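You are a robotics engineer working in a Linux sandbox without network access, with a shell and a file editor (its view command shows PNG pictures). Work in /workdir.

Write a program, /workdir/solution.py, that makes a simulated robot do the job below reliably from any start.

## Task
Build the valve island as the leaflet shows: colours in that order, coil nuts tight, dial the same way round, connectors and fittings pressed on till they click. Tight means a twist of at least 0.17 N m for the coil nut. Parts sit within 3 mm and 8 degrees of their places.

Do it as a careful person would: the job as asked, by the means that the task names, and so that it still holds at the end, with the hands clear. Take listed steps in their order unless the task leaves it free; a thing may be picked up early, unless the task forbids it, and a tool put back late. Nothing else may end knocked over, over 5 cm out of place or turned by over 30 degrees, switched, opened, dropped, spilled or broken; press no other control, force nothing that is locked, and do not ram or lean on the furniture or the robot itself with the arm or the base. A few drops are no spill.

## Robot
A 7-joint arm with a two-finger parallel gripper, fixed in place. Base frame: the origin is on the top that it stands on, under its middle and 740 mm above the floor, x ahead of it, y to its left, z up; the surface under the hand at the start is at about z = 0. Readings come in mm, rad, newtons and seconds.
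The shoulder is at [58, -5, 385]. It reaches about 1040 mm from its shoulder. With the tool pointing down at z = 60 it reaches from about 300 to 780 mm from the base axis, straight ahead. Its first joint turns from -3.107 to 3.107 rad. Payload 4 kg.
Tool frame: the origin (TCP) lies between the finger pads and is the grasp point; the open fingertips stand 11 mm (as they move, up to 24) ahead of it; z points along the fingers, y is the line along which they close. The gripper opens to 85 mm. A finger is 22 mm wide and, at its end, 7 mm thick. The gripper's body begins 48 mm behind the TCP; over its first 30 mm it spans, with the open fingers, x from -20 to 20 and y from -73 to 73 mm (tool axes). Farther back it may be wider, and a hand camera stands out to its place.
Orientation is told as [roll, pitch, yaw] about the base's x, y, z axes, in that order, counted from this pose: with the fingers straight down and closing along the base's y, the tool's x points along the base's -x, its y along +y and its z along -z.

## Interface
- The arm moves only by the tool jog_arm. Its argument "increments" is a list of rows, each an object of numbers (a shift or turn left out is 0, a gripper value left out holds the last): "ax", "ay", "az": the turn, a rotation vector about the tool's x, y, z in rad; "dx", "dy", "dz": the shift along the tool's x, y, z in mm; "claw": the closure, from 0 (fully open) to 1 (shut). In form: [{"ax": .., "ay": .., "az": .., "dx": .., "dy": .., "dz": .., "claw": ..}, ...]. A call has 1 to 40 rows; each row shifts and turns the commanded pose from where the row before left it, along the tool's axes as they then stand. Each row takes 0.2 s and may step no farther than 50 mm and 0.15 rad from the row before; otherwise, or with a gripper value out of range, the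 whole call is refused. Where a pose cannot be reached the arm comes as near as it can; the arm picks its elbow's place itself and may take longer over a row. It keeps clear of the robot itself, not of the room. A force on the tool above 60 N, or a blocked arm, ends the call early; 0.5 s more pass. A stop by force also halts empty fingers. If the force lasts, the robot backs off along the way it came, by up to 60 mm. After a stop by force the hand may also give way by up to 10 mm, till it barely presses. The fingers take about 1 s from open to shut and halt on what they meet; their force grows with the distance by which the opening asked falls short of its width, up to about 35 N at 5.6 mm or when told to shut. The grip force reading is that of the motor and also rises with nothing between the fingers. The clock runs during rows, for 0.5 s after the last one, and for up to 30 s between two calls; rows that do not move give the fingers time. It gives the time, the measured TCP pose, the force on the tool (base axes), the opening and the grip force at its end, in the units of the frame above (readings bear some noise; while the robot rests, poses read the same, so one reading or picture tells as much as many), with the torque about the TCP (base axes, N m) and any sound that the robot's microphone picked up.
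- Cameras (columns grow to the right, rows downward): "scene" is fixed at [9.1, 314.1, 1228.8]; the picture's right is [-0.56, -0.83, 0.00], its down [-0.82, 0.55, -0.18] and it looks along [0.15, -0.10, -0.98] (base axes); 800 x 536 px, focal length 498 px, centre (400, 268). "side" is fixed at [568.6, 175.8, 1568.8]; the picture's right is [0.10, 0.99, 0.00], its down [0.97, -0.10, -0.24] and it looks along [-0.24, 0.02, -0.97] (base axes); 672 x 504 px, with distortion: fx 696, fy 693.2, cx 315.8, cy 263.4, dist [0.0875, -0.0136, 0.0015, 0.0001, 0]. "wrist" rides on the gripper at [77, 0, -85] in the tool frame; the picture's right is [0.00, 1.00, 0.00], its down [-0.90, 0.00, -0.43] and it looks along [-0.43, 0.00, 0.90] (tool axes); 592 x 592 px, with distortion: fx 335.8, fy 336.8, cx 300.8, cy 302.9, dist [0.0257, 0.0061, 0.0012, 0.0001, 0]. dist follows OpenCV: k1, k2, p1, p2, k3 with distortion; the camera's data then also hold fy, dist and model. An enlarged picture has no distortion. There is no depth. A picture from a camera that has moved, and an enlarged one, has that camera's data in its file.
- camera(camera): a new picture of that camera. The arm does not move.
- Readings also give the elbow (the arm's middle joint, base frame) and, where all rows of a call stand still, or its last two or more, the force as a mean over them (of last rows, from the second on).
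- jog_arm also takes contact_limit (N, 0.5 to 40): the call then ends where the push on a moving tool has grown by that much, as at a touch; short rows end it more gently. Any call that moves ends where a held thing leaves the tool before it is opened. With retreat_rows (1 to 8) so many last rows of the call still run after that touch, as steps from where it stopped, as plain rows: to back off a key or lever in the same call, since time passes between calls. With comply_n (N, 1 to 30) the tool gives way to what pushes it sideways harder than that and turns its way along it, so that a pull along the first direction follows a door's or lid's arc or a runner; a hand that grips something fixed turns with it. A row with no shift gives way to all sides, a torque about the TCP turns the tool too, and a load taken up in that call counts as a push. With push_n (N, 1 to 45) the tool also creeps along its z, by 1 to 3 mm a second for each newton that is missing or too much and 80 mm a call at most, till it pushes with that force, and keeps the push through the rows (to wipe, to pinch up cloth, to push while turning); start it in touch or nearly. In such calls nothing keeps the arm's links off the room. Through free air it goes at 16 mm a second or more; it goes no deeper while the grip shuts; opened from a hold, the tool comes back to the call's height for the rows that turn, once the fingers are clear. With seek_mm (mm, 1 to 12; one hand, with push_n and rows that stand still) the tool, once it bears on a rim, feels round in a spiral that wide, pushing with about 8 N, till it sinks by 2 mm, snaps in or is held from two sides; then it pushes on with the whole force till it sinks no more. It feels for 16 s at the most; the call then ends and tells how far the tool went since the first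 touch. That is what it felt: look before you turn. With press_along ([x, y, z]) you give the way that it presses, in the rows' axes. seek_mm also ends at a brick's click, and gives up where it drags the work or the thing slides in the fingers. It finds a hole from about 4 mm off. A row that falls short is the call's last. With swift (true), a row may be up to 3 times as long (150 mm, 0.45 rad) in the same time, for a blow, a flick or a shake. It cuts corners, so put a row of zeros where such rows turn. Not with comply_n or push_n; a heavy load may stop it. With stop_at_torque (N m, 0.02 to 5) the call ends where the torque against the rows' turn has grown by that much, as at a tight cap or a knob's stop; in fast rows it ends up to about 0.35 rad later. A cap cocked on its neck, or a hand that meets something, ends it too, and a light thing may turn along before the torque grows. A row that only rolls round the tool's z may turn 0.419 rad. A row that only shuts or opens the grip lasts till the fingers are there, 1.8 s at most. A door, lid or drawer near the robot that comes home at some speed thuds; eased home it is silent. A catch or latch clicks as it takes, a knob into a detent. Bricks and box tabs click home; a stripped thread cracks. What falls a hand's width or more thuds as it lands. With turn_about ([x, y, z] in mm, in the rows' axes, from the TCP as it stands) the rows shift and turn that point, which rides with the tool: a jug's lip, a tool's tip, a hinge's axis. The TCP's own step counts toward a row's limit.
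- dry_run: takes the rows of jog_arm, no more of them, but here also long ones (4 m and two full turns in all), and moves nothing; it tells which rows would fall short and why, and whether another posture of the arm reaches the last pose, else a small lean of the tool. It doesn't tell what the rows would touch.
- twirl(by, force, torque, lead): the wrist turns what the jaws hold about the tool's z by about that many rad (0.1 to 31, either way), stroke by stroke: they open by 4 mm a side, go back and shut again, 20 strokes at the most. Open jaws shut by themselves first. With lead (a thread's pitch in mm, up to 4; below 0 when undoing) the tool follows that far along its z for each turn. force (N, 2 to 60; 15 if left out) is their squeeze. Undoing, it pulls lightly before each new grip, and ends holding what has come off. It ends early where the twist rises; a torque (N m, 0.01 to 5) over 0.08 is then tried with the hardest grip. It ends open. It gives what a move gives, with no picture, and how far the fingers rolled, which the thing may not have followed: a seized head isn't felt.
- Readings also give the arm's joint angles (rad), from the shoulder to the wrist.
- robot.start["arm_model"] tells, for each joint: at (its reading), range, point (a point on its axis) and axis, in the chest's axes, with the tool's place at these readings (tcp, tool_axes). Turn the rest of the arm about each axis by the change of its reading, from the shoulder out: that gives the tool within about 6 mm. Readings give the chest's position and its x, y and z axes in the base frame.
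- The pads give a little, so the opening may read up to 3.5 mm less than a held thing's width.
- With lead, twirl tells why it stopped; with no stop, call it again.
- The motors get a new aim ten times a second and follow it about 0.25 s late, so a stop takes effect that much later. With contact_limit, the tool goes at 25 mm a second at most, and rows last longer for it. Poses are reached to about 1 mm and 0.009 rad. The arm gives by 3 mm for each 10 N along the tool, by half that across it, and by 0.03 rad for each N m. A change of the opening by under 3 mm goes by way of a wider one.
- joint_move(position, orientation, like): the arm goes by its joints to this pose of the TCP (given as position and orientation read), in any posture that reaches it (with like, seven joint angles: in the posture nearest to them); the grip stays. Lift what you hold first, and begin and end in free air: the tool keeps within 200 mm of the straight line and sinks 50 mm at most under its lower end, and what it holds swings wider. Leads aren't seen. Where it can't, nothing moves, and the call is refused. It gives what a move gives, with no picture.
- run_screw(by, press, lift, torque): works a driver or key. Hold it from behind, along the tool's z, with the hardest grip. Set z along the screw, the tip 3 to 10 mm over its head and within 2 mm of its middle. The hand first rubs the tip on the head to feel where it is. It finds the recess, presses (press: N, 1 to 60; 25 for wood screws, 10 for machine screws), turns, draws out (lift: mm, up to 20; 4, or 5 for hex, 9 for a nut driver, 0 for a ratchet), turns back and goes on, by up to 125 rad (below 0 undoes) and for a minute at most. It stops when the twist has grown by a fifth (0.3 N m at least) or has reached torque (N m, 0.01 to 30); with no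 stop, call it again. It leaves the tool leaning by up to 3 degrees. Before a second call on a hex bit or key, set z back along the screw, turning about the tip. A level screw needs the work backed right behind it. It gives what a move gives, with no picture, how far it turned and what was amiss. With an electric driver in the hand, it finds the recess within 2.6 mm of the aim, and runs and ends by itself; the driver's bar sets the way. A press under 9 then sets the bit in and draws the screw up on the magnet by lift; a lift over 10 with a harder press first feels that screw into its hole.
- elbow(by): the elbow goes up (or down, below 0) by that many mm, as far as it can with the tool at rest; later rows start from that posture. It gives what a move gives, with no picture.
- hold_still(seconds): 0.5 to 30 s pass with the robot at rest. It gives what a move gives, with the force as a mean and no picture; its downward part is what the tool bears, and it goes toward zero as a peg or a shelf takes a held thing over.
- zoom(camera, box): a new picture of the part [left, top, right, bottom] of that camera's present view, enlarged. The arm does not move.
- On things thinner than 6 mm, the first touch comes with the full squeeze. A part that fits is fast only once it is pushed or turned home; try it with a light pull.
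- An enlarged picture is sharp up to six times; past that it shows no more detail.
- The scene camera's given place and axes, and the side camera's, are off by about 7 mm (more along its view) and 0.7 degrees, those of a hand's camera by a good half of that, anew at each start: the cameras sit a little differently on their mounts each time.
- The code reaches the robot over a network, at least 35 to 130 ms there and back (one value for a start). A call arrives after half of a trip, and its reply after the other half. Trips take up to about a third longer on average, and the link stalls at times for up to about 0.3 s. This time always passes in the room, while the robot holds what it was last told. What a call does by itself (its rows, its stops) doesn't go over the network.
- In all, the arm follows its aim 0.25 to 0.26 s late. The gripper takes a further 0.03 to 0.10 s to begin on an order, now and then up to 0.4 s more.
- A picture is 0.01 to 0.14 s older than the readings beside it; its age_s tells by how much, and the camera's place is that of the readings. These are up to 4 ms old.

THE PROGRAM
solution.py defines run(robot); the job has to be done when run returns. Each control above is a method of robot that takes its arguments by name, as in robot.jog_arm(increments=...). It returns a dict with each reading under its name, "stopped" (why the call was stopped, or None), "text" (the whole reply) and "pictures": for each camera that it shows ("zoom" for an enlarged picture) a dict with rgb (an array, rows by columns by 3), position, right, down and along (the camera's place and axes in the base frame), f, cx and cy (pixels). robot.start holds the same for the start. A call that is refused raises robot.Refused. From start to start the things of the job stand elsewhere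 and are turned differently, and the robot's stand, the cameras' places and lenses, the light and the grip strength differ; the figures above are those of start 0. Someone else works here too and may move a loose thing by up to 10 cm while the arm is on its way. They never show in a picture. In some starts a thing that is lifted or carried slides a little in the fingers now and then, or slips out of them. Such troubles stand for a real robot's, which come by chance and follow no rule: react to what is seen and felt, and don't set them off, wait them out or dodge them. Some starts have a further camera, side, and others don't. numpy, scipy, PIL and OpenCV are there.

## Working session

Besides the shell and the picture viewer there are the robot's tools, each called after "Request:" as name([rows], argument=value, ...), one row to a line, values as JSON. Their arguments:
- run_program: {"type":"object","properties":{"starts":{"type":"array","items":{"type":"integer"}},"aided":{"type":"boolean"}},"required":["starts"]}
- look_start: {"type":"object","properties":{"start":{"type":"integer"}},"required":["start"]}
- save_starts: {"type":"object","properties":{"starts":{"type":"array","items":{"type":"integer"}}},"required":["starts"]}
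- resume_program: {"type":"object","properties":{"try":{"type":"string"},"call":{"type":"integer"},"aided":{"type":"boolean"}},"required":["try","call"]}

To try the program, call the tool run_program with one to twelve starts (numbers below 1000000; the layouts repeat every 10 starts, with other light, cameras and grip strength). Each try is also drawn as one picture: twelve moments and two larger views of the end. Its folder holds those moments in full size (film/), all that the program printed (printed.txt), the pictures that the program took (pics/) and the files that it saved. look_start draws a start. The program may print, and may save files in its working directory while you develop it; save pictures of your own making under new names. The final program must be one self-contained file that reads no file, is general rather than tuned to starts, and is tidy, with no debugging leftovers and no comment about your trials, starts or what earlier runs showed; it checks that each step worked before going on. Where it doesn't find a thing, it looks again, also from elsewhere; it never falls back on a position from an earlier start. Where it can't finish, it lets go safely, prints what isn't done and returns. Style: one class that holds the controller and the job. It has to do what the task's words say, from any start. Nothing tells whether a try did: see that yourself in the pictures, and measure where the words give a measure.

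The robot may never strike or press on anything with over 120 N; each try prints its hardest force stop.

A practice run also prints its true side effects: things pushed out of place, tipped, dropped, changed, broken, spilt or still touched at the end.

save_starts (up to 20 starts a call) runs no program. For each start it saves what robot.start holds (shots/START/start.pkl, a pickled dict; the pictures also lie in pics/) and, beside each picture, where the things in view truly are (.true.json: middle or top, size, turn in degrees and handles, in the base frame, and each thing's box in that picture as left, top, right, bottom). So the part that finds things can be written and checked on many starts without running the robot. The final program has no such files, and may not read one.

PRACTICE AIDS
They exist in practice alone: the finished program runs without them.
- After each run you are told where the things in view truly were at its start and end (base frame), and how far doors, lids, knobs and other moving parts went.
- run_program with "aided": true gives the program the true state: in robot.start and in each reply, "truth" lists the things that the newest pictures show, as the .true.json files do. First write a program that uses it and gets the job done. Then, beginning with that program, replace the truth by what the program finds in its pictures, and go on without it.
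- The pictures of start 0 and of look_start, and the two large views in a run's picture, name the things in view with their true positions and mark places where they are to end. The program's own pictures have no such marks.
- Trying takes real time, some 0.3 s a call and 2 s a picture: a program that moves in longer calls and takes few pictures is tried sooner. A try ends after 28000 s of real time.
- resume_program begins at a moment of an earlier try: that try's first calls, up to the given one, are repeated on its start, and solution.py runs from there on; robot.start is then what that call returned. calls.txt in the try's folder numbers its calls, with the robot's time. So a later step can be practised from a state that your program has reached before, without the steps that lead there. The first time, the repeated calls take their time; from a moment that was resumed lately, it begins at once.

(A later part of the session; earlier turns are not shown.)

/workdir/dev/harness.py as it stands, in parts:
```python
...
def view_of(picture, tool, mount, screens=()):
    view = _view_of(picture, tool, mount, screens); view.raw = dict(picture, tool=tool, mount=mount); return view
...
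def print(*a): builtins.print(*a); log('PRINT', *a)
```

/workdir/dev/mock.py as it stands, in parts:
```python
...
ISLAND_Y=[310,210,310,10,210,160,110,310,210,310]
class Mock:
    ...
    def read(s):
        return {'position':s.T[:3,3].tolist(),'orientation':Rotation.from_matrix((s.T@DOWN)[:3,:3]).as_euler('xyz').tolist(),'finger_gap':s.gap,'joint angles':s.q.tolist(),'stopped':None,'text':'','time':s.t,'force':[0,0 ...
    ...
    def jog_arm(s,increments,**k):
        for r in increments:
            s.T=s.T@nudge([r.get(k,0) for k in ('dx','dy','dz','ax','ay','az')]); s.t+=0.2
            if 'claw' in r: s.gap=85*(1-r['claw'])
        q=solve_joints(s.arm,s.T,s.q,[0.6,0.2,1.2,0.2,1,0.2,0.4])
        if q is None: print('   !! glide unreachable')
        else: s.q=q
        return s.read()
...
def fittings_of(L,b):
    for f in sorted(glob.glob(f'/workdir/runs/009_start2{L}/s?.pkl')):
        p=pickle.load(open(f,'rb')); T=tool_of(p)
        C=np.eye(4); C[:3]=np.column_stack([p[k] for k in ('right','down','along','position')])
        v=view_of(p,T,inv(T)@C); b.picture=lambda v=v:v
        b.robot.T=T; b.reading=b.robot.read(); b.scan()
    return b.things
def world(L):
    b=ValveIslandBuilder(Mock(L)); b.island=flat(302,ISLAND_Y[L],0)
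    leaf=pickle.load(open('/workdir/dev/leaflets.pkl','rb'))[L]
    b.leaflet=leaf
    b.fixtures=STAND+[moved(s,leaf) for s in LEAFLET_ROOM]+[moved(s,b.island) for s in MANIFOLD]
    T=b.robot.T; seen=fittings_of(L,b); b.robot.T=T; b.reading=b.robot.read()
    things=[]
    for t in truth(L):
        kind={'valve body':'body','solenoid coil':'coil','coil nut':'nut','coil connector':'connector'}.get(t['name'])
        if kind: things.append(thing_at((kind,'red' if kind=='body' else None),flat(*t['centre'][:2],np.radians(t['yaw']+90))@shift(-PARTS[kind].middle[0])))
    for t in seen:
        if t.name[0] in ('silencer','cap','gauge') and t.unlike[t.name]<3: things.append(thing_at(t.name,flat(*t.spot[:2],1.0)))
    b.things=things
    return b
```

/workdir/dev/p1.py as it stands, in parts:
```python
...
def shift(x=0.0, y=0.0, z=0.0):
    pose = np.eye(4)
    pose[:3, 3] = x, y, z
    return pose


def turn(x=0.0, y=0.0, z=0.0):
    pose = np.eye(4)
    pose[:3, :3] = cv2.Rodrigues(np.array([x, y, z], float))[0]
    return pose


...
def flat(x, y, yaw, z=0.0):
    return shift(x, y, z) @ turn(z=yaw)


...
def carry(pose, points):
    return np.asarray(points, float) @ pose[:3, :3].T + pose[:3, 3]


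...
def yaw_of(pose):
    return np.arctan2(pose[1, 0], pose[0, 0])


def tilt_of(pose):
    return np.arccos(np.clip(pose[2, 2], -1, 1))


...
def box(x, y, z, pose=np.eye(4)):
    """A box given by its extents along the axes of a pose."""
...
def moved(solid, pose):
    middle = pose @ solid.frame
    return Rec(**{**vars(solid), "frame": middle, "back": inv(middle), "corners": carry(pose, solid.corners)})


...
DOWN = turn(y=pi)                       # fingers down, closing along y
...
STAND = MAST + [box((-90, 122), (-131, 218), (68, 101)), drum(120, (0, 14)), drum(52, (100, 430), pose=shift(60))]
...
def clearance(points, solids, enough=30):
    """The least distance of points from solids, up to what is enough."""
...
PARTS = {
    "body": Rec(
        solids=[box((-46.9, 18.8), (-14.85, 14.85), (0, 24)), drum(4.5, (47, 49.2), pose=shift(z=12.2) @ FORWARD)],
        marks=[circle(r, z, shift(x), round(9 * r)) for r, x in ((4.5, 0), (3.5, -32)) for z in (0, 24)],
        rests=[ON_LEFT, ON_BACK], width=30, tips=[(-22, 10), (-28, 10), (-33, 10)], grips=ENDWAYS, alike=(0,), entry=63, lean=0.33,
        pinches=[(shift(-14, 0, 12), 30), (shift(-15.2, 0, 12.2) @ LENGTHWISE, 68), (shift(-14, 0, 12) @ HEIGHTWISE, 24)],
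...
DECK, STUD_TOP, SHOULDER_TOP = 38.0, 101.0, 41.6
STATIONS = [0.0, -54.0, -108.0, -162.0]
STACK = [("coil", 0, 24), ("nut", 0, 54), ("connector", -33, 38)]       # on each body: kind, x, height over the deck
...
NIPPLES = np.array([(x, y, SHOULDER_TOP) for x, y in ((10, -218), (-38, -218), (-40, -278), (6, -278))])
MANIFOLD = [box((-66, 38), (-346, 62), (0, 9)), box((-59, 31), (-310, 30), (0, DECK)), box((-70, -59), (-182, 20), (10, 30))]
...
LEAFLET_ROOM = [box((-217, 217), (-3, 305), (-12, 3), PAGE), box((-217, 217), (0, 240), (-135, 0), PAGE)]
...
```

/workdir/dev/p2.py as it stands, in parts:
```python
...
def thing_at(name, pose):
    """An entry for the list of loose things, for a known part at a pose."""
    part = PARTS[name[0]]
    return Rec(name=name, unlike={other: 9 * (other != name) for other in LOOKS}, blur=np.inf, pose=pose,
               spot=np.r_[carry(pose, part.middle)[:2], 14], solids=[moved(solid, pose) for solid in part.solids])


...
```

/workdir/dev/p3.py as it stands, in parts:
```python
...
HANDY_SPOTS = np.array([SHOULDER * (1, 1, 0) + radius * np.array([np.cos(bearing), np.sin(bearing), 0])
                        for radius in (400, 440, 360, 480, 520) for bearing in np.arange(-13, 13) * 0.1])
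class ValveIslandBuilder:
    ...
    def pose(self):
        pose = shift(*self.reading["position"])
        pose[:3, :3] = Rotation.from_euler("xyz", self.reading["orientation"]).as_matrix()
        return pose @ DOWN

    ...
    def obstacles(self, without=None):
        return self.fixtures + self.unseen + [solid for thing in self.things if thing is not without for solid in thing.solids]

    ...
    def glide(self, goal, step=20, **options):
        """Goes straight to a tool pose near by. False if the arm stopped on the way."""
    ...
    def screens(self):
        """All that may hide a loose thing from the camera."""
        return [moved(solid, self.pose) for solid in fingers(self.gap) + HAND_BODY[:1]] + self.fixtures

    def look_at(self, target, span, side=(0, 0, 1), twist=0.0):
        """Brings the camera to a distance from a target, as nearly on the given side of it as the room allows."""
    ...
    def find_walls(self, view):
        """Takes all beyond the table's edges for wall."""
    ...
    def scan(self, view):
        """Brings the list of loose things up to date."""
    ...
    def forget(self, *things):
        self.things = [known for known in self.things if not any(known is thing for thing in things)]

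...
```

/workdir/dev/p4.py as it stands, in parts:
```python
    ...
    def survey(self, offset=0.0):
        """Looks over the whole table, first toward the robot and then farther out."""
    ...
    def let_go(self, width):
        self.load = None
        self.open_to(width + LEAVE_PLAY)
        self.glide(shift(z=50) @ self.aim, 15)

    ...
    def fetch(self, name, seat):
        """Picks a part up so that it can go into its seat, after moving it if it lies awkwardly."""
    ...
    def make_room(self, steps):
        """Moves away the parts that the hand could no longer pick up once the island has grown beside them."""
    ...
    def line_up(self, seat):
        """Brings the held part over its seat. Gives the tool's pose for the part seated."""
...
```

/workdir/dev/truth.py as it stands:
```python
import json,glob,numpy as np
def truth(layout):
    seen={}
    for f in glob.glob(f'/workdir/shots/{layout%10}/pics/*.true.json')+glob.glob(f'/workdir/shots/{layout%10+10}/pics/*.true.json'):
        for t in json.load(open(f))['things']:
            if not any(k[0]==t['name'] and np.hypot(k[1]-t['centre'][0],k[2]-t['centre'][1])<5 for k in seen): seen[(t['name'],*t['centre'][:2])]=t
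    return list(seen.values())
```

```bash
cd /workdir; python3 - <<'E'
import re
s=open('dev/mock.py').read()
s=s.replace("v=view_of(p,T,inv(T)@C); b.picture=lambda v=v:v\n        b.robot.T=T; b.reading=b.robot.read(); b.scan()","b.robot.T=T; b.reading=b.robot.read(); v=view_of(p,T,inv(T)@C,b.screens()); b.find_walls(v); b.scan(v)")
s=s.replace("b.leaflet=leaf\n    b.fixtures=STAND+[moved(s,leaf) for s in LEAFLET_ROOM]+[moved(s,b.island) for s in MANIFOLD]","b.unseen=[]; b.leaflet=[moved(s,leaf) for s in LEAFLET_ROOM]; b.mounted=[moved(s,b.island) for s in MANIFOLD]")
s=s.replace("    b.things=things\n","    b.things=things; y=ISLAND_Y[L]\n    b.walls=[box((far,far+400),(-1500,1500),(-20,1500),turn(z=a)) for a,far in ((0,720),(pi/2,y+540),(pi,100),(-pi/2,812-y))]\n    b.on_table|=(HANDY_SPOTS[:,0]<690)&(HANDY_SPOTS[:,1]>y-790)&(HANDY_SPOTS[:,1]<y+510)\n")
open('dev/mock.py','w').write(s)
E
cat > dev/tplan.py <<'E'
exec(open('/workdir/dev/mock.py').read())
def steps_of(b):
    steps=[(("body","red"),shift(0,y,DECK)) for y in STATIONS]
    steps+=[((kind,None),shift(x,y,DECK+z)) for kind,x,z in STACK for y in STATIONS]
    steps+=[((k,None),shift(*n)) for k,n in zip(('silencer','silencer','cap','gauge'),NIPPLES)]
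    return [(n,b.island@s) for n,s in steps]
def fake(b):
    r=b.robot
    b.scan=lambda v:None; b.find_walls=lambda v:None; b.picture=lambda:None; b.check_hold=lambda:True
    b.confirm=lambda part,pose,within:pose
    def inspect(name,spot,side=(0,0,1)):
        b.look_at(spot,230); t=min(b.things,key=lambda t:norm(t.spot-spot))
        part=PARTS[name[0]]
        rest=min(part.rests,key=lambda rest:norm(rest[2,:3]-t.pose[2,:3]))
        if len(part.alike)>1 or name[0]=='gauge':
            rest=min(part.rests,key=lambda rest:abs(rest[2,2]-t.pose[2,2])); p=t.pose
            if abs(rest[2,2])<0.99: yaw=np.arctan2(p[1,2],p[0,2])-np.arctan2(rest[1,2],rest[0,2])
            else: yaw=yaw_of(p@inv(rest))
        else: yaw=yaw_of(t.pose@inv(rest))
        b.forget(t); b.things.append(thing_at(name,flat(*t.spot[:2],yaw)@rest)); return b.things[-1]
    b.inspect=inspect
    pick=b.pick
    def picked(thing,take,width,rest):
        r.width=width; b.msg+=f' [{tilt_of(thing.pose):.2f}>{tilt_of(rest):.2f} lean {tilt_of(take@DOWN):.2f} w{width:.0f} at {thing.spot[:2].round()}]'; pick(thing,take,width,rest)
    b.pick=picked; b.msg=''
def main(L):
    b=world(L); b.things=[t for t in b.things if t.spot[0]>-50]; r=b.robot; fake(b)
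    b.glide(shift(z=50)@b.aim); t0=time.process_time()
    b.survey(); print(L,'survey moves',r.moves,'t',round(r.t),'cpu',round(time.process_time()-t0,1))
    t0=time.process_time(); b.make_room(steps_of(b)); print(L,'made room',r.moves,round(time.process_time()-t0),b.msg)
    for name,seat in steps_of(b):
        part=PARTS[name[0]]; c=[t for t in b.things if t.name==name]
        if not c: print(L,name,'none'); continue
        t0=time.process_time(); m0=r.moves; s0=r.t; b.msg=''
        try:
            b.fetch(name,seat)
            goal=b.line_up(seat); b.glide(goal); q=r.q.copy()
            b.let_go(part.width)
            b.mounted+=[moved(s,seat) for s in part.solids]
            if abs(q[6])>2.6 or q[3]>2.515: b.msg+=f' q {q.round(2)}'
        except RuntimeError as e:
            b.msg+=' FAIL '+str(e); b.load=None
        cpu=time.process_time()-t0
        if b.msg.count('[')>1 or 'FAIL' in b.msg or cpu>5: print(L,name[0],'moves',r.moves-m0,'t',round(r.t-s0),'cpu',round(cpu,1),b.msg,flush=True)
    print(L,'total moves',r.moves,'t',round(r.t),flush=True)
if __name__=='__main__':
    for L in map(int,sys.argv[1:]): main(L)
E
sed -i "s/if 'claw' in r: s.gap=85\*(1-r\['claw'\])/if 'claw' in r: s.gap=85*(1-r['claw']) if r['claw']<1 else s.width/" dev/mock.py
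(timeout 560 python3 dev/tplan.py 0 1 2 3 4 > /tmp/a.txt 2>&1 &  timeout 560 python3 dev/tplan.py 5 6 7 8 9 > /tmp/b.txt 2>&1; wait); cat /tmp/a.txt /tmp/b.txt
```

```text
0 survey moves 11 t 45 cpu 0.3
0 made room 16 1  [0.00>0.00 lean 0.29 w30 at [178. 146.]]
0 body moves 6 t 27 cpu 0.5  [0.00>0.00 lean 0.08 w30 at [519. 460.]]
0 body moves 7 t 25 cpu 0.5  [0.00>0.00 lean 0.04 w30 at [373. 524.]]
0 body moves 8 t 37 cpu 0.6  [0.00>0.00 lean 0.04 w30 at [174. 583.]]
0 body moves 8 t 37 cpu 0.9  [0.00>0.00 lean 0.00 w30 at [306. 654.]]
0 coil moves 8 t 50 cpu 0.6  [0.00>0.00 lean 0.00 w28 at [ 76. 306.]]
0 coil moves 7 t 23 cpu 0.3  [0.00>0.00 lean 0.00 w28 at [365. 431.]]
0 coil moves 7 t 23 cpu 0.2  [0.00>0.00 lean 0.00 w28 at [218. 440.]]
0 coil moves 11 t 47 cpu 1.0  [0.00>0.00 lean 0.29 w28 at [424. 684.]] [0.00>0.00 lean 0.00 w28 at [256. 472.]]
0 nut moves 8 t 26 cpu 0.6  [0.00>0.00 lean 0.00 w24 at [ 489. -114.]]
0 nut moves 5 t 22 cpu 0.6  [0.00>0.00 lean 0.00 w24 at [ 379. -239.]]
0 nut moves 6 t 32 cpu 0.6  [0.00>0.00 lean 0.00 w24 at [ 222. -257.]]
0 nut moves 7 t 26 cpu 0.6  [0.00>0.00 lean 0.00 w24 at [ 322. -290.]]
0 connector moves 6 t 22 cpu 0.5  [0.00>0.00 lean 0.00 w22 at [413. 195.]]
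0 connector moves 9 t 35 cpu 0.6  [0.00>0.00 lean 0.00 w22 at [407. -49.]]
0 connector moves 8 t 32 cpu 1.0  [0.00>0.00 lean 0.20 w22 at [ 157. -175.]] q [ 1.15  0.64  0.27  2.52  0.01 -0.12 -0.95]
0 connector moves 12 t 66 cpu 1.2  [0.00>0.00 lean 0.20 w22 at [  68. -192.]] [0.00>0.00 lean 0.00 w22 at [ 159. -343.]]
0 silencer moves 7 t 26 cpu 1.7  [0.00>0.00 lean 0.00 w19 at [ 496. -231.]]
0 silencer moves 8 t 29 cpu 1.2  [0.00>0.00 lean 0.12 w19 at [ 500. -303.]]
0 cap moves 7 t 32 cpu 0.4  [0.00>0.00 lean 0.16 w22 at [ 355. -131.]]
0 gauge moves 5 t 35 cpu 4.6  [0.00>0.00 lean 0.32 w38 at [178. -87.]]
0 total moves 166 t 735
1 survey moves 12 t 47 cpu 0.3
1 made room 17 2 
1 body moves 8 t 33 cpu 0.9  [0.00>0.00 lean 0.08 w30 at [413. 178.]]
1 body moves 7 t 39 cpu 0.6  [0.00>0.00 lean 0.04 w30 at [133. 429.]]
1 body moves 8 t 29 cpu 0.6  [0.00>0.00 lean 0.04 w30 at [373. 597.]]
1 body moves 8 t 37 cpu 0.6  [0.00>0.00 lean 0.12 w30 at [271. 647.]]
1 coil moves 7 t 37 cpu 0.4  [0.00>0.00 lean 0.00 w28 at [317. 323.]]
1 coil moves 7 t 23 cpu 0.2  [0.00>0.00 lean 0.00 w28 at [250. 409.]]
1 coil moves 7 t 32 cpu 0.4  [0.00>0.00 lean 0.00 w28 at [369. 438.]]
1 coil moves 8 t 35 cpu 0.3  [0.00>0.00 lean 0.04 w28 at [477. 467.]]
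1 nut moves 8 t 34 cpu 0.6  [0.00>0.00 lean 0.00 w24 at [ 260. -196.]]
1 nut moves 6 t 25 cpu 0.6  [0.00>0.00 lean 0.00 w24 at [ 447. -222.]]
1 nut moves 7 t 26 cpu 0.6  [0.00>0.00 lean 0.00 w24 at [ 376. -324.]]
1 nut moves 5 t 28 cpu 0.6  [0.00>0.00 lean 0.00 w24 at [ 168. -311.]]
1 connector moves 5 t 17 cpu 0.6  [0.00>0.00 lean 0.08 w22 at [448.   3.]]
1 connector moves 8 t 30 cpu 0.5  [0.00>0.00 lean 0.00 w22 at [ 385. -266.]]
1 connector moves 8 t 31 cpu 0.5  [0.00>0.00 lean 0.08 w22 at [ 463. -438.]]
1 connector moves 8 t 30 cpu 0.8  [0.00>0.00 lean 0.12 w22 at [ 147. -501.]]
1 silencer moves 8 t 33 cpu 1.4  [0.00>0.00 lean 0.04 w19 at [393.   6.]]
1 silencer moves 8 t 34 cpu 1.4  [0.00>0.00 lean 0.24 w19 at [376. -91.]]
1 cap moves 8 t 26 cpu 0.3  [0.00>0.00 lean 0.16 w22 at [ 389. -409.]]
1 gauge moves 5 t 27 cpu 0.4  [0.00>0.00 lean 0.00 w38 at [ 286. -408.]]
1 total moves 161 t 675
2 survey moves 10 t 44 cpu 0.3
2 made room 21 2  [0.00>0.00 lean 0.00 w22 at [378. 108.]]
2 body moves 9 t 39 cpu 1.5  [0.00>0.00 lean 0.04 w30 at [529. 447.]]
2 body moves 7 t 32 cpu 0.6  [0.00>0.00 lean 0.04 w30 at [375. 488.]]
2 body moves 7 t 33 cpu 0.6  [0.00>0.00 lean 0.04 w30 at [136. 571.]]
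2 body moves 8 t 27 cpu 0.5  [0.00>0.00 lean 0.04 w30 at [208. 649.]]
2 coil moves 9 t 40 cpu 0.4  [0.00>0.00 lean 0.00 w28 at [386. 197.]]
2 coil moves 7 t 22 cpu 0.2  [0.00>0.00 lean 0.00 w28 at [377. 400.]]
2 coil moves 7 t 29 cpu 0.3  [0.00>0.00 lean 0.00 w28 at [179. 403.]]
2 coil moves 9 t 41 cpu 0.8  [0.00>0.00 lean 0.32 w28 at [559. 639.]]
2 nut moves 9 t 58 cpu 1.7  [0.00>0.00 lean 0.10 w24 at [ 250. -146.]] [0.00>0.00 lean 0.00 w24 at [ 167. -385.]]
2 nut moves 8 t 38 cpu 0.7  [0.00>0.00 lean 0.00 w24 at [ 250. -208.]]
2 nut moves 8 t 28 cpu 0.6  [0.00>0.00 lean 0.00 w24 at [ 456. -272.]]
2 nut moves 6 t 33 cpu 0.6  [0.00>0.00 lean 0.00 w24 at [ 115. -276.]]
2 connector moves 13 t 77 cpu 2.0  [0.00>0.00 lean 0.69 w30 at [145. -33.]] [0.00>0.00 lean 0.00 w22 at [ 159. -351.]]
2 connector moves 7 t 40 cpu 0.7  [0.00>0.00 lean 0.00 w22 at [ 363. -226.]]
2 connector moves 9 t 33 cpu 0.6  [0.00>0.00 lean 0.00 w22 at [ 546. -243.]]
2 connector moves 8 t 28 cpu 0.4  [0.00>0.00 lean 0.00 w22 at [ 278. -333.]]
2 silencer moves 8 t 36 cpu 1.9  [0.00>0.00 lean 0.00 w19 at [404.  14.]]
2 silencer moves 9 t 31 cpu 1.3  [0.00>0.00 lean 0.12 w19 at [ 445. -396.]]
2 cap moves 7 t 37 cpu 0.5  [0.00>0.00 lean 0.24 w22 at [217. -87.]]
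2 gauge moves 7 t 33 cpu 0.7  [0.00>0.00 lean 0.04 w38 at [ 398. -104.]]
2 total moves 183 t 837
3 survey moves 11 t 47 cpu 0.3
cap: the hand cannot get at it
3 made room 27 6  [0.00>0.00 lean 0.29 w64 at [192.  71.]]
3 body moves 8 t 41 cpu 0.7  [0.00>0.00 lean 0.12 w30 at [386.  63.]]
3 body moves 5 t 44 cpu 0.6  [0.00>0.00 lean 0.12 w30 at [343. 189.]]
3 body moves 10 t 60 cpu 0.8  [0.00>0.00 lean 0.04 w30 at [133. 248.]]
3 body moves 9 t 38 cpu 0.7  [0.00>0.00 lean 0.04 w30 at [199. 392.]]
3 coil moves 7 t 30 cpu 0.3  [0.00>0.00 lean 0.08 w28 at [ 406. -101.]]
3 coil moves 7 t 32 cpu 0.3  [0.00>0.00 lean 0.04 w28 at [247. 291.]]
3 coil moves 7 t 29 cpu 0.2  [0.00>0.00 lean 0.00 w28 at [546. 216.]]
3 coil moves 8 t 28 cpu 0.3  [0.00>0.00 lean 0.00 w28 at [458. 361.]]
3 nut moves 7 t 23 cpu 0.5  [0.00>0.00 lean 0.00 w24 at [ 421. -223.]] q [ 0.04  0.55 -0.    2.52  0.    0.07 -0.04]
3 nut moves 6 t 31 cpu 0.7  [0.00>0.00 lean 0.00 w24 at [ 160. -290.]]
3 nut moves 5 t 20 cpu 0.6  [0.00>0.00 lean 0.00 w24 at [ 470. -392.]]
3 nut moves 6 t 23 cpu 0.5  [0.00>0.00 lean 0.00 w24 at [ 163. -497.]]
3 connector moves 5 t 31 cpu 0.7  [0.00>0.00 lean 0.16 w22 at [ 395. -313.]]
3 connector moves 8 t 28 cpu 0.5  [0.00>0.00 lean 0.12 w22 at [ 333. -383.]]
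3 connector moves 8 t 28 cpu 0.5  [0.00>0.00 lean 0.08 w22 at [ 384. -559.]]
3 connector moves 8 t 37 cpu 0.8  [0.00>0.00 lean 0.04 w22 at [ 323. -638.]]
3 silencer moves 5 t 18 cpu 1.2  [0.00>0.00 lean 0.00 w19 at [ 154. -356.]]
3 silencer moves 5 t 20 cpu 1.3  [0.00>0.00 lean 0.00 w19 at [ 315. -525.]]
3 cap moves 8 t 34 cpu 0.4  [0.00>0.00 lean 0.00 w22 at [404.  70.]]
3 gauge moves 5 t 20 cpu 0.5  [0.00>0.00 lean 0.00 w38 at [ 360. -436.]]
3 total moves 164 t 737
4 survey moves 11 t 47 cpu 0.3
4 made room 19 2 
4 body moves 6 t 30 cpu 0.5  [0.00>0.00 lean 0.08 w30 at [410. 257.]]
4 body moves 7 t 31 cpu 0.5  [0.00>0.00 lean 0.04 w30 at [241. 381.]]
4 body moves 8 t 26 cpu 0.5  [0.00>0.00 lean 0.04 w30 at [281. 530.]]
4 body moves 8 t 36 cpu 0.5  [0.00>0.00 lean 0.12 w30 at [505. 519.]]
4 coil moves 8 t 35 cpu 0.4  [0.00>0.00 lean 0.00 w28 at [158. 293.]]
4 coil moves 7 t 30 cpu 0.5  [0.00>0.00 lean 0.00 w28 at [335. 334.]]
4 coil moves 7 t 36 cpu 0.4  [0.00>0.00 lean 0.04 w28 at [396. 421.]]
4 coil moves 8 t 28 cpu 0.3  [0.00>0.00 lean 0.04 w28 at [145. 473.]]
4 nut moves 7 t 29 cpu 0.6  [0.00>0.00 lean 0.00 w24 at [390. -33.]]
4 nut moves 6 t 32 cpu 0.7  [0.00>0.00 lean 0.00 w24 at [ 383. -116.]]
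4 nut moves 6 t 30 cpu 0.6  [0.00>0.00 lean 0.00 w24 at [ 173. -309.]]
4 nut moves 7 t 27 cpu 0.6  [0.00>0.00 lean 0.00 w24 at [ 262. -377.]]
4 connector moves 9 t 41 cpu 1.1  [0.00>0.00 lean 0.00 w22 at [388.  42.]]
4 connector moves 7 t 28 cpu 0.5  [0.00>0.00 lean 0.00 w22 at [ 381. -193.]]
4 connector moves 9 t 33 cpu 0.7  [0.00>0.00 lean 0.08 w22 at [ 573. -219.]]
4 connector moves 8 t 31 cpu 0.6  [0.00>0.00 lean 0.12 w22 at [ 558. -371.]]
4 silencer moves 8 t 37 cpu 1.4  [0.00>0.00 lean 0.04 w19 at [ 118. -234.]]
4 silencer moves 6 t 26 cpu 1.2  [0.00>0.00 lean 0.24 w19 at [ 389. -485.]]
4 cap moves 7 t 26 cpu 0.3  [0.00>0.00 lean 0.16 w22 at [ 225. -301.]]
4 gauge moves 7 t 25 cpu 6.2  [0.00>0.00 lean 0.00 w38 at [ 523. -162.]]
4 total moves 165 t 698
5 survey moves 11 t 47 cpu 0.3
5 made room 30 5  [0.00>0.00 lean 0.00 w64 at [370.  75.]] [0.00>0.00 lean 0.20 w24 at [ 209. -127.]]
5 body moves 5 t 30 cpu 0.5  [0.00>0.00 lean 0.04 w30 at [443. 257.]]
5 body moves 7 t 24 cpu 0.5  [0.00>0.00 lean 0.04 w30 at [373. 409.]]
5 body moves 7 t 30 cpu 0.5  [0.00>0.00 lean 0.12 w30 at [ 14. 363.]]
5 body moves 9 t 31 cpu 0.5  [0.00>0.00 lean 0.12 w30 at [111. 525.]]
5 coil moves 7 t 26 cpu 0.3  [0.00>0.00 lean 0.00 w28 at [424.  86.]]
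5 coil moves 7 t 39 cpu 0.4  [0.00>0.00 lean 0.00 w28 at [247. 383.]]
5 coil moves 7 t 24 cpu 0.3  [0.00>0.00 lean 0.04 w28 at [246. 516.]]
5 coil moves 8 t 32 cpu 0.3  [0.00>0.00 lean 0.08 w28 at [482. 501.]]
5 nut moves 9 t 35 cpu 0.6  [0.00>0.00 lean 0.00 w24 at [ 307. -235.]]
5 nut moves 8 t 36 cpu 0.7  [0.00>0.00 lean 0.00 w24 at [ 156. -347.]]
5 nut moves 6 t 25 cpu 0.6  [0.00>0.00 lean 0.00 w24 at [ 388. -392.]]
5 nut moves 6 t 23 cpu 0.5  [0.00>0.00 lean 0.00 w24 at [ 325. -459.]] q [-0.01  0.55 -0.    2.52  0.    0.07  0.01]
5 connector moves 7 t 36 cpu 0.6  [0.00>0.00 lean 0.00 w22 at [ 254. -219.]]
5 connector moves 6 t 31 cpu 0.6  [0.00>0.00 lean 0.08 w22 at [ 363. -256.]]
5 connector moves 9 t 34 cpu 0.6  [0.00>0.00 lean 0.12 w22 at [ 159. -431.]]
5 connector moves 7 t 29 cpu 0.5  [0.00>0.00 lean 0.16 w22 at [ 503. -484.]]
5 silencer moves 7 t 25 cpu 1.8  [0.00>0.00 lean 0.00 w19 at [399. -92.]]
5 silencer moves 8 t 28 cpu 1.2  [0.00>0.00 lean 0.20 w19 at [ 392. -134.]]
5 cap moves 10 t 32 cpu 0.7  [0.00>0.00 lean 0.12 w22 at [ 572. -308.]]
5 gauge moves 6 t 26 cpu 0.5  [0.00>0.00 lean 0.00 w38 at [ 246. -328.]]
5 total moves 176 t 743
6 survey moves 12 t 47 cpu 0.3
6 made room 24 3  [0.00>0.00 lean 0.20 w24 at [ 153. -183.]]
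6 body moves 8 t 39 cpu 0.9  [0.00>0.00 lean 0.04 w30 at [407.  92.]]
6 body moves 7 t 28 cpu 0.5  [0.00>0.00 lean 0.12 w30 at [308. 442.]]
6 body moves 8 t 36 cpu 0.5  [0.00>0.00 lean 0.12 w30 at [609. 272.]]
6 body moves 9 t 37 cpu 0.6  [0.00>0.00 lean 0.12 w30 at [155. 518.]]
6 coil moves 7 t 35 cpu 0.8  [0.00>0.00 lean 0.00 w28 at [406. -20.]] q [ 0.43  0.65 -0.    2.47  0.    0.02  2.71]
6 coil moves 7 t 42 cpu 0.5  [0.00>0.00 lean 0.04 w28 at [321. 235.]]
6 coil moves 8 t 40 cpu 0.8  [0.00>0.00 lean 0.32 w28 at [ 91. 242.]]
6 coil moves 8 t 36 cpu 0.4  [0.00>0.00 lean 0.04 w28 at [198. 370.]]
6 nut moves 8 t 26 cpu 0.6  [0.00>0.00 lean 0.00 w24 at [ 363. -359.]]
6 nut moves 7 t 26 cpu 0.6  [0.00>0.00 lean 0.00 w24 at [ 205. -373.]]
6 nut moves 8 t 31 cpu 0.6  [0.00>0.00 lean 0.00 w24 at [ 120. -390.]] q [ 0.    0.55  0.    2.52  0.    0.07 -0.  ]
6 nut moves 5 t 22 cpu 0.5  [0.00>0.00 lean 0.00 w24 at [ 273. -453.]]
6 connector moves 6 t 26 cpu 1.0  [0.00>0.00 lean 0.08 w22 at [ 415. -358.]] q [ 0.39  0.61 -0.06  2.47 -0.01  0.13  2.71]
6 connector moves 8 t 49 cpu 0.7  [0.00>0.00 lean 0.12 w22 at [ 111. -326.]]
6 connector moves 13 t 62 cpu 1.4  [0.00>0.00 lean 0.00 w30 at [ 514. -409.]] [0.00>0.00 lean 0.16 w22 at [ 285. -426.]]
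6 connector moves 9 t 30 cpu 0.5  [0.00>0.00 lean 0.12 w22 at [ 409. -482.]]
6 silencer moves 7 t 26 cpu 1.3  [0.00>0.00 lean 0.00 w19 at [ 396. -140.]]
6 silencer moves 5 t 20 cpu 1.1  [0.00>0.00 lean 0.12 w19 at [ 372. -292.]]
6 cap moves 7 t 23 cpu 0.2  [0.00>0.00 lean 0.00 w22 at [ 298. -304.]]
6 gauge moves 6 t 26 cpu 0.5  [0.00>0.00 lean 0.00 w38 at [ 302. -557.]]
6 total moves 175 t 771
7 survey moves 10 t 44 cpu 0.3
7 made room 26 4  [0.00>0.00 lean 0.00 w68 at [159. 249.]]
7 body moves 6 t 27 cpu 0.5  [0.00>0.00 lean 0.08 w30 at [ 219. -328.]]
7 body moves 7 t 24 cpu 0.4  [0.00>0.00 lean 0.04 w30 at [322. 496.]]
7 body moves 8 t 27 cpu 0.5  [0.00>0.00 lean 0.04 w30 at [162. 608.]]
7 body moves 8 t 31 cpu 0.6  [0.00>0.00 lean 0.04 w30 at [403. 611.]]
7 coil moves 7 t 31 cpu 0.4  [0.00>0.00 lean 0.00 w28 at [428. 345.]]
7 coil moves 7 t 29 cpu 0.6  [0.00>0.00 lean 0.00 w28 at [185. 409.]]
7 coil moves 8 t 33 cpu 0.3  [0.00>0.00 lean 0.00 w28 at [455. 536.]]
7 coil moves 8 t 31 cpu 0.6  [0.00>0.00 lean 0.00 w28 at [290. 680.]]
7 nut moves 11 t 65 cpu 1.7  [0.00>0.00 lean 0.10 w24 at [ 278. -103.]] [0.00>0.00 lean 0.00 w24 at [ 190. -336.]]
7 nut moves 14 t 63 cpu 2.0  [0.00>0.00 lean 0.10 w24 at [ 567. -105.]] [0.00>0.00 lean 0.00 w24 at [ 394. -344.]]
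7 nut moves 6 t 29 cpu 0.6  [0.00>0.00 lean 0.00 w24 at [ 258. -221.]]
7 nut moves 7 t 25 cpu 0.6  [0.00>0.00 lean 0.00 w24 at [ 347. -225.]]
7 connector moves 6 t 21 cpu 0.5  [0.00>0.00 lean 0.00 w22 at [416. 270.]]
7 connector moves 8 t 35 cpu 0.5  [0.00>0.00 lean 0.00 w22 at [ 286. -166.]]
7 connector moves 7 t 25 cpu 0.5  [0.00>0.00 lean 0.00 w22 at [ 456. -134.]]
7 connector moves 8 t 33 cpu 0.5  [0.00>0.00 lean 0.00 w22 at [ 505. -252.]]
7 silencer moves 7 t 31 cpu 1.8  [0.00>0.00 lean 0.00 w19 at [387. 120.]]
7 silencer moves 7 t 36 cpu 1.2  [0.00>0.00 lean 0.12 w19 at [367. -62.]]
7 cap moves 8 t 29 cpu 0.4  [0.00>0.00 lean 0.16 w22 at [ 567. -215.]]
7 gauge moves 5 t 25 cpu 0.5  [0.00>0.00 lean 0.04 w38 at [398.  17.]]
7 total moves 179 t 783
8 survey moves 12 t 48 cpu 0.3
8 made room 14 0 
8 body moves 5 t 33 cpu 0.6  [0.00>0.00 lean 0.08 w30 at [441. 368.]]
8 body moves 7 t 30 cpu 0.8  [0.00>0.00 lean 0.04 w30 at [299. 399.]]
8 body moves 7 t 30 cpu 0.5  [0.00>0.00 lean 0.04 w30 at [157. 395.]]
8 body moves 8 t 33 cpu 0.5  [0.00>0.00 lean 0.12 w30 at [533. 447.]]
8 coil moves 7 t 22 cpu 0.2  [0.00>0.00 lean 0.00 w28 at [428. 115.]]
8 coil moves 7 t 39 cpu 0.5  [0.00>0.00 lean 0.00 w28 at [184. 300.]]
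8 coil moves 8 t 25 cpu 0.2  [0.00>0.00 lean 0.00 w28 at [331. 503.]]
8 coil moves 8 t 32 cpu 0.5  [0.00>0.00 lean 0.04 w28 at [361. 651.]]
8 nut moves 8 t 24 cpu 0.6  [0.00>0.00 lean 0.00 w24 at [ 397. -162.]]
8 nut moves 7 t 35 cpu 0.6  [0.00>0.00 lean 0.00 w24 at [ 122. -268.]]
8 nut moves 5 t 22 cpu 0.6  [0.00>0.00 lean 0.00 w24 at [ 466. -292.]]
8 nut moves 6 t 23 cpu 0.6  [0.00>0.00 lean 0.00 w24 at [ 452. -377.]]
8 connector moves 6 t 25 cpu 0.6  [0.00>0.00 lean 0.00 w22 at [393. -90.]]
8 connector moves 14 t 69 cpu 1.4  [0.00>0.00 lean 0.39 w30 at [  43. -171.]] [0.00>0.00 lean 0.00 w22 at [ 194. -459.]]
8 connector moves 8 t 32 cpu 0.5  [0.00>0.00 lean 0.08 w22 at [ 293. -254.]]
8 connector moves 5 t 20 cpu 0.5  [0.00>0.00 lean 0.12 w22 at [ 373. -252.]]
8 silencer moves 6 t 21 cpu 1.8  [0.00>0.00 lean 0.04 w19 at [449.  10.]]
8 silencer moves 5 t 25 cpu 1.5  [0.00>0.00 lean 0.24 w19 at [ 424. -238.]]
8 cap moves 5 t 18 cpu 0.3  [0.00>0.00 lean 0.16 w22 at [ 219. -340.]]
8 gauge moves 5 t 22 cpu 0.4  [0.00>0.00 lean 0.00 w38 at [ 448. -227.]]
8 total moves 151 t 636
9 survey moves 10 t 43 cpu 0.3
9 made room 31 3  [0.00>0.00 lean 0.29 w30 at [179. 148.]] [0.00>0.00 lean 0.00 w22 at [383.   9.]]
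9 body moves 8 t 31 cpu 0.6  [0.00>0.00 lean 0.08 w30 at [262. 424.]]
9 body moves 7 t 24 cpu 0.5  [0.00>0.00 lean 0.04 w30 at [191. 603.]]
9 body moves 8 t 41 cpu 1.0  [0.00>0.00 lean 0.00 w30 at [346. 618.]]
9 body moves 8 t 36 cpu 0.8  [0.00>0.00 lean 0.04 w30 at [542. 514.]]
9 coil moves 7 t 36 cpu 0.4  [0.00>0.00 lean 0.00 w28 at [142. 379.]]
9 coil moves 7 t 26 cpu 0.2  [0.00>0.00 lean 0.00 w28 at [320. 429.]]
9 coil moves 7 t 24 cpu 0.2  [0.00>0.00 lean 0.00 w28 at [462. 420.]]
9 coil moves 8 t 25 cpu 0.2  [0.00>0.00 lean 0.00 w28 at [314. 527.]]
9 nut moves 7 t 30 cpu 0.6  [0.00>0.00 lean 0.00 w24 at [402. 211.]]
9 nut moves 6 t 29 cpu 0.6  [0.00>0.00 lean 0.00 w24 at [321. -87.]]
9 nut moves 5 t 21 cpu 0.5  [0.00>0.00 lean 0.00 w24 at [ 424. -118.]]
9 nut moves 6 t 34 cpu 0.6  [0.00>0.00 lean 0.00 w24 at [  63. -276.]]
9 connector moves 7 t 27 cpu 0.4  [0.00>0.00 lean 0.00 w22 at [ 447. -209.]]
9 connector moves 9 t 35 cpu 0.6  [0.00>0.00 lean 0.00 w22 at [ 544. -199.]]
9 connector moves 7 t 28 cpu 0.5  [0.00>0.00 lean 0.00 w22 at [ 310. -277.]]
9 ('connector', None) none
9 silencer moves 9 t 37 cpu 1.3  [0.00>0.00 lean 0.00 w19 at [ 149. -253.]]
9 silencer moves 7 t 26 cpu 1.1  [0.00>0.00 lean 0.12 w19 at [ 467. -313.]]
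9 cap moves 7 t 26 cpu 0.4  [0.00>0.00 lean 0.16 w22 at [ 468. -368.]]
9 gauge moves 5 t 34 cpu 0.7  [0.00>0.00 lean 0.04 w38 at [ 332. -152.]]
9 total moves 166 t 716
```

```bash
cd /workdir; cat > dev/tlie.py <<'E'
import sys
args=sys.argv[1:]; sys.argv=sys.argv[:1]; __name__='x'
exec(open('/workdir/dev/tplan.py').read())
rng=np.random.default_rng(int(args[0])); N=int(args[1]); kinds=args[2:] or list(PARTS)
for kind in kinds:
  part=PARTS[kind]
  for ri,rest in enumerate(part.rests):
    res=[]
    for n in range(N):
        L=rng.integers(10); b=world(L); fake(b); r=b.robot; b.glide(shift(z=50)@b.aim)
        steps=steps_of(b); k=[i for i,(nm,s) in enumerate(steps) if nm[0]==kind][-1]; name,seat=steps[k]
        for nm,s in steps[:k]: b.mounted+=[moved(x,s) for x in PARTS[nm[0]].solids]
        own=[t for t in b.things if t.name==name]
        if not own: continue
        src=own[rng.integers(len(own))].spot
        done={nm[0] for nm,s in steps[:k+1]}; b.things=[t for t in b.things if t.name[0] not in done and t.spot[0]>-50]
        for _ in range(100):
            spot=src+rng.random()**2*(seat[:3,3]-src)+rng.normal(0,25,3); pose=flat(*spot[:2],rng.random()*7)@rest
            if clearance(carry(pose,part.points),b.obstacles())>2: break
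        b.things.append(thing_at(name,pose)); t0=time.process_time(); b.survey=lambda o=0:None
        try: b.fetch(name,seat); b.line_up(seat); res.append(f'{b.msg.count("[")}/{time.process_time()-t0:.0f}s')
        except RuntimeError as e: res.append('FAIL'); print('   ',kind,ri,'L',L,spot[:2].round(),'yaw',round(yaw_of(pose@inv(rest)),2),'room',round(clearance(carry(pose,part.points),b.obstacles(b.things[-1]),99)),b.msg[:200],e)
    print(kind,ri,f'{tilt_of(rest):.2f}',*res,flush=True)
E
(timeout 560 python3 dev/tlie.py 1 6 body coil nut > /tmp/a.txt 2>&1 &  timeout 560 python3 dev/tlie.py 2 6 connector silencer cap gauge > /tmp/b.txt 2>&1; wait); cat /tmp/a.txt /tmp/b.txt | cut -c1-330
```

```text
body 0 0.00 2/1s 2/1s 2/1s 4/2s 2/1s 2/1s
body 1 1.57 6/2s 4/1s 6/1s 4/1s 4/2s 4/1s
body 2 1.57 4/1s 6/2s 6/2s 4/1s 4/1s 4/1s
coil 0 0.00 2/1s 2/0s 2/0s 4/1s 2/0s 2/0s
coil 1 1.57 4/1s 4/2s 4/1s 4/1s 4/1s 4/1s
coil 2 1.57 4/1s 4/1s 4/1s 4/1s 4/1s 4/1s
coil 3 1.57 6/2s 8/2s 4/1s 8/2s 4/1s 4/1s
    coil 4 L 8 [206. 301.] yaw -2.1 room 27  [2.77>1.57 lean 0.61 w64 at [206. 301.]] [1.57>0.00 lean 0.69 w64 at [202. 347.]] there is no free way for the arm
coil 4 2.77 6/2s 6/2s 8/3s FAIL 8/2s 8/2s
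    coil 5 L 3 [476. 378.] yaw 2.52 room 99  [3.14>1.57 lean 0.79 w64 at [476. 378.]] [1.57>1.57 lean 0.00 w30 at [473. 371.]] [1.57>1.57 lean 0.00 w30 at [473. 371.]] [1.57>1.57 lean 0.00 w30 at [473. 371.]] [1.57>1.57 lean 0.00 w30 at [473. 3 the hand cannot get hold of it
    coil 5 L 5 [378.  87.] yaw 0.58 room 4  [3.14>1.57 lean 0.69 w64 at [378.  87.]] [1.57>1.57 lean 0.00 w30 at [525. 273.]] [1.57>1.57 lean 0.00 w30 at [525. 273.]] [1.57>1.57 lean 0.00 w30 at [525. 273.]] [1.57>1.57 lean 0.00 w30 at [525. 2 the hand cannot get hold of it
coil 5 3.14 6/2s 6/2s 6/2s 8/2s FAIL FAIL
nut 0 0.00 2/1s 2/1s 2/1s 2/1s 2/1s 2/1s
nut 1 1.57 8/3s 8/3s 4/1s 4/1s 6/2s 4/1s
    connector 0 L 9 [186. 134.] yaw 1.05 room 29  the hand cannot get at it
connector 0 0.00 2/1s FAIL 2/1s 2/1s 4/1s 2/1s
    connector 1 L 2 [146.  13.] yaw -2.06 room 9  [1.00>1.57 lean 0.93 w26 at [146.  13.]] [1.57>0.00 lean 0.79 w30 at [ 327. -225.]] there is no free way for the arm
connector 1 1.00 4/2s FAIL 4/1s 4/1s 4/1s 4/1s
connector 2 1.57 6/2s 6/2s 4/1s 4/1s 4/1s 4/1s
    connector 3 L 4 [412. -41.] yaw 2.42 room 28  [1.57>1.57 lean 0.00 w26 at [412. -41.]] [1.57>1.57 lean 0.00 w26 at [ 437. -226.]] [1.57>1.57 lean 0.00 w26 at [ 470. -249.]] [1.57>1.57 lean 0.00 w26 at [ 437. -226.]] [1.57>1.57 lean 0.00 w26 at [ the hand cannot get hold of it
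connector 3 1.57 4/1s 6/2s 4/3s 6/2s 4/1s FAIL
    connector 4 L 5 [ 259. -211.] yaw -1.96 room 9  [1.57>0.00 lean 0.79 w22 at [ 259. -211.]] [0.00>0.00 lean 0.00 w22 at [ 396. -341.]] [0.00>0.00 lean 0.00 w22 at [ 423. -370.]] [0.00>0.00 lean 0.00 w22 at [ 396. -341.]] [0.00>0.00 lean 0.00 w22 at the hand cannot get hold of it
connector 4 1.57 6/2s 6/2s FAIL 4/1s 4/1s 6/2s
    connector 5 L 0 [  25. -170.] yaw -1.21 room 35  [3.14>1.57 lean 0.79 w22 at [  25. -170.]] [1.57>1.57 lean 0.49 w26 at [ 137. -358.]] [1.57>0.00 lean 0.49 w30 at [ 185. -398.]] there is no free way for the arm
    connector 5 L 7 [ 458. -262.] yaw 2.88 room 89  [3.14>1.57 lean 0.79 w30 at [ 458. -262.]] [1.57>0.00 lean 0.49 w30 at [ 424. -275.]] there is no free way for the arm
connector 5 3.14 6/2s 8/4s FAIL 6/2s 6/2s FAIL
silencer 0 0.00 2/1s 2/4s 2/2s 2/1s 2/1s 2/1s
silencer 1 1.66 10/4s 6/4s 4/2s 4/2s 4/2s 4/3s
silencer 2 3.14 8/4s 6/3s 6/3s 6/4s 6/3s 10/5s
cap 0 0.00 2/1s 2/2s 2/0s 2/0s 2/0s 2/0s
    cap 1 L 9 [ 422. -393.] yaw -2.07 room 93  [1.50>1.50 lean 0.03 w22 at [ 422. -393.]] [1.50>1.50 lean 0.03 w22 at [ 389. -355.]] [1.50>1.50 lean 0.03 w22 at [ 416. -383.]] [1.50>1.50 lean 0.03 w22 at [ 389. -355.]] [1.50>1.50 lean 0.03 w22 at the hand cannot get hold of it
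cap 1 1.50 6/2s 4/1s FAIL 4/1s 4/1s 4/1s
cap 2 3.14 6/2s 6/2s 6/2s 6/2s 6/2s 6/2s
gauge 0 0.00 2/0s 2/1s 2/1s 2/1s 2/0s 2/1s
gauge 1 1.03 4/2s 4/2s 4/1s 4/1s 4/1s 4/2s
gauge 2 1.57 6/3s 4/1s 4/1s 4/1s 4/1s 4/1s
    gauge 3 L 2 [365. -96.] yaw -3.05 room 47  [3.14>1.57 lean 0.79 w38 at [365. -96.]] [1.57>0.00 lean 0.69 w38 at [ 375. -169.]] there is no free way for the arm
gauge 3 3.14 8/2s 6/2s 6/2s 6/3s 6/2s FAIL
```

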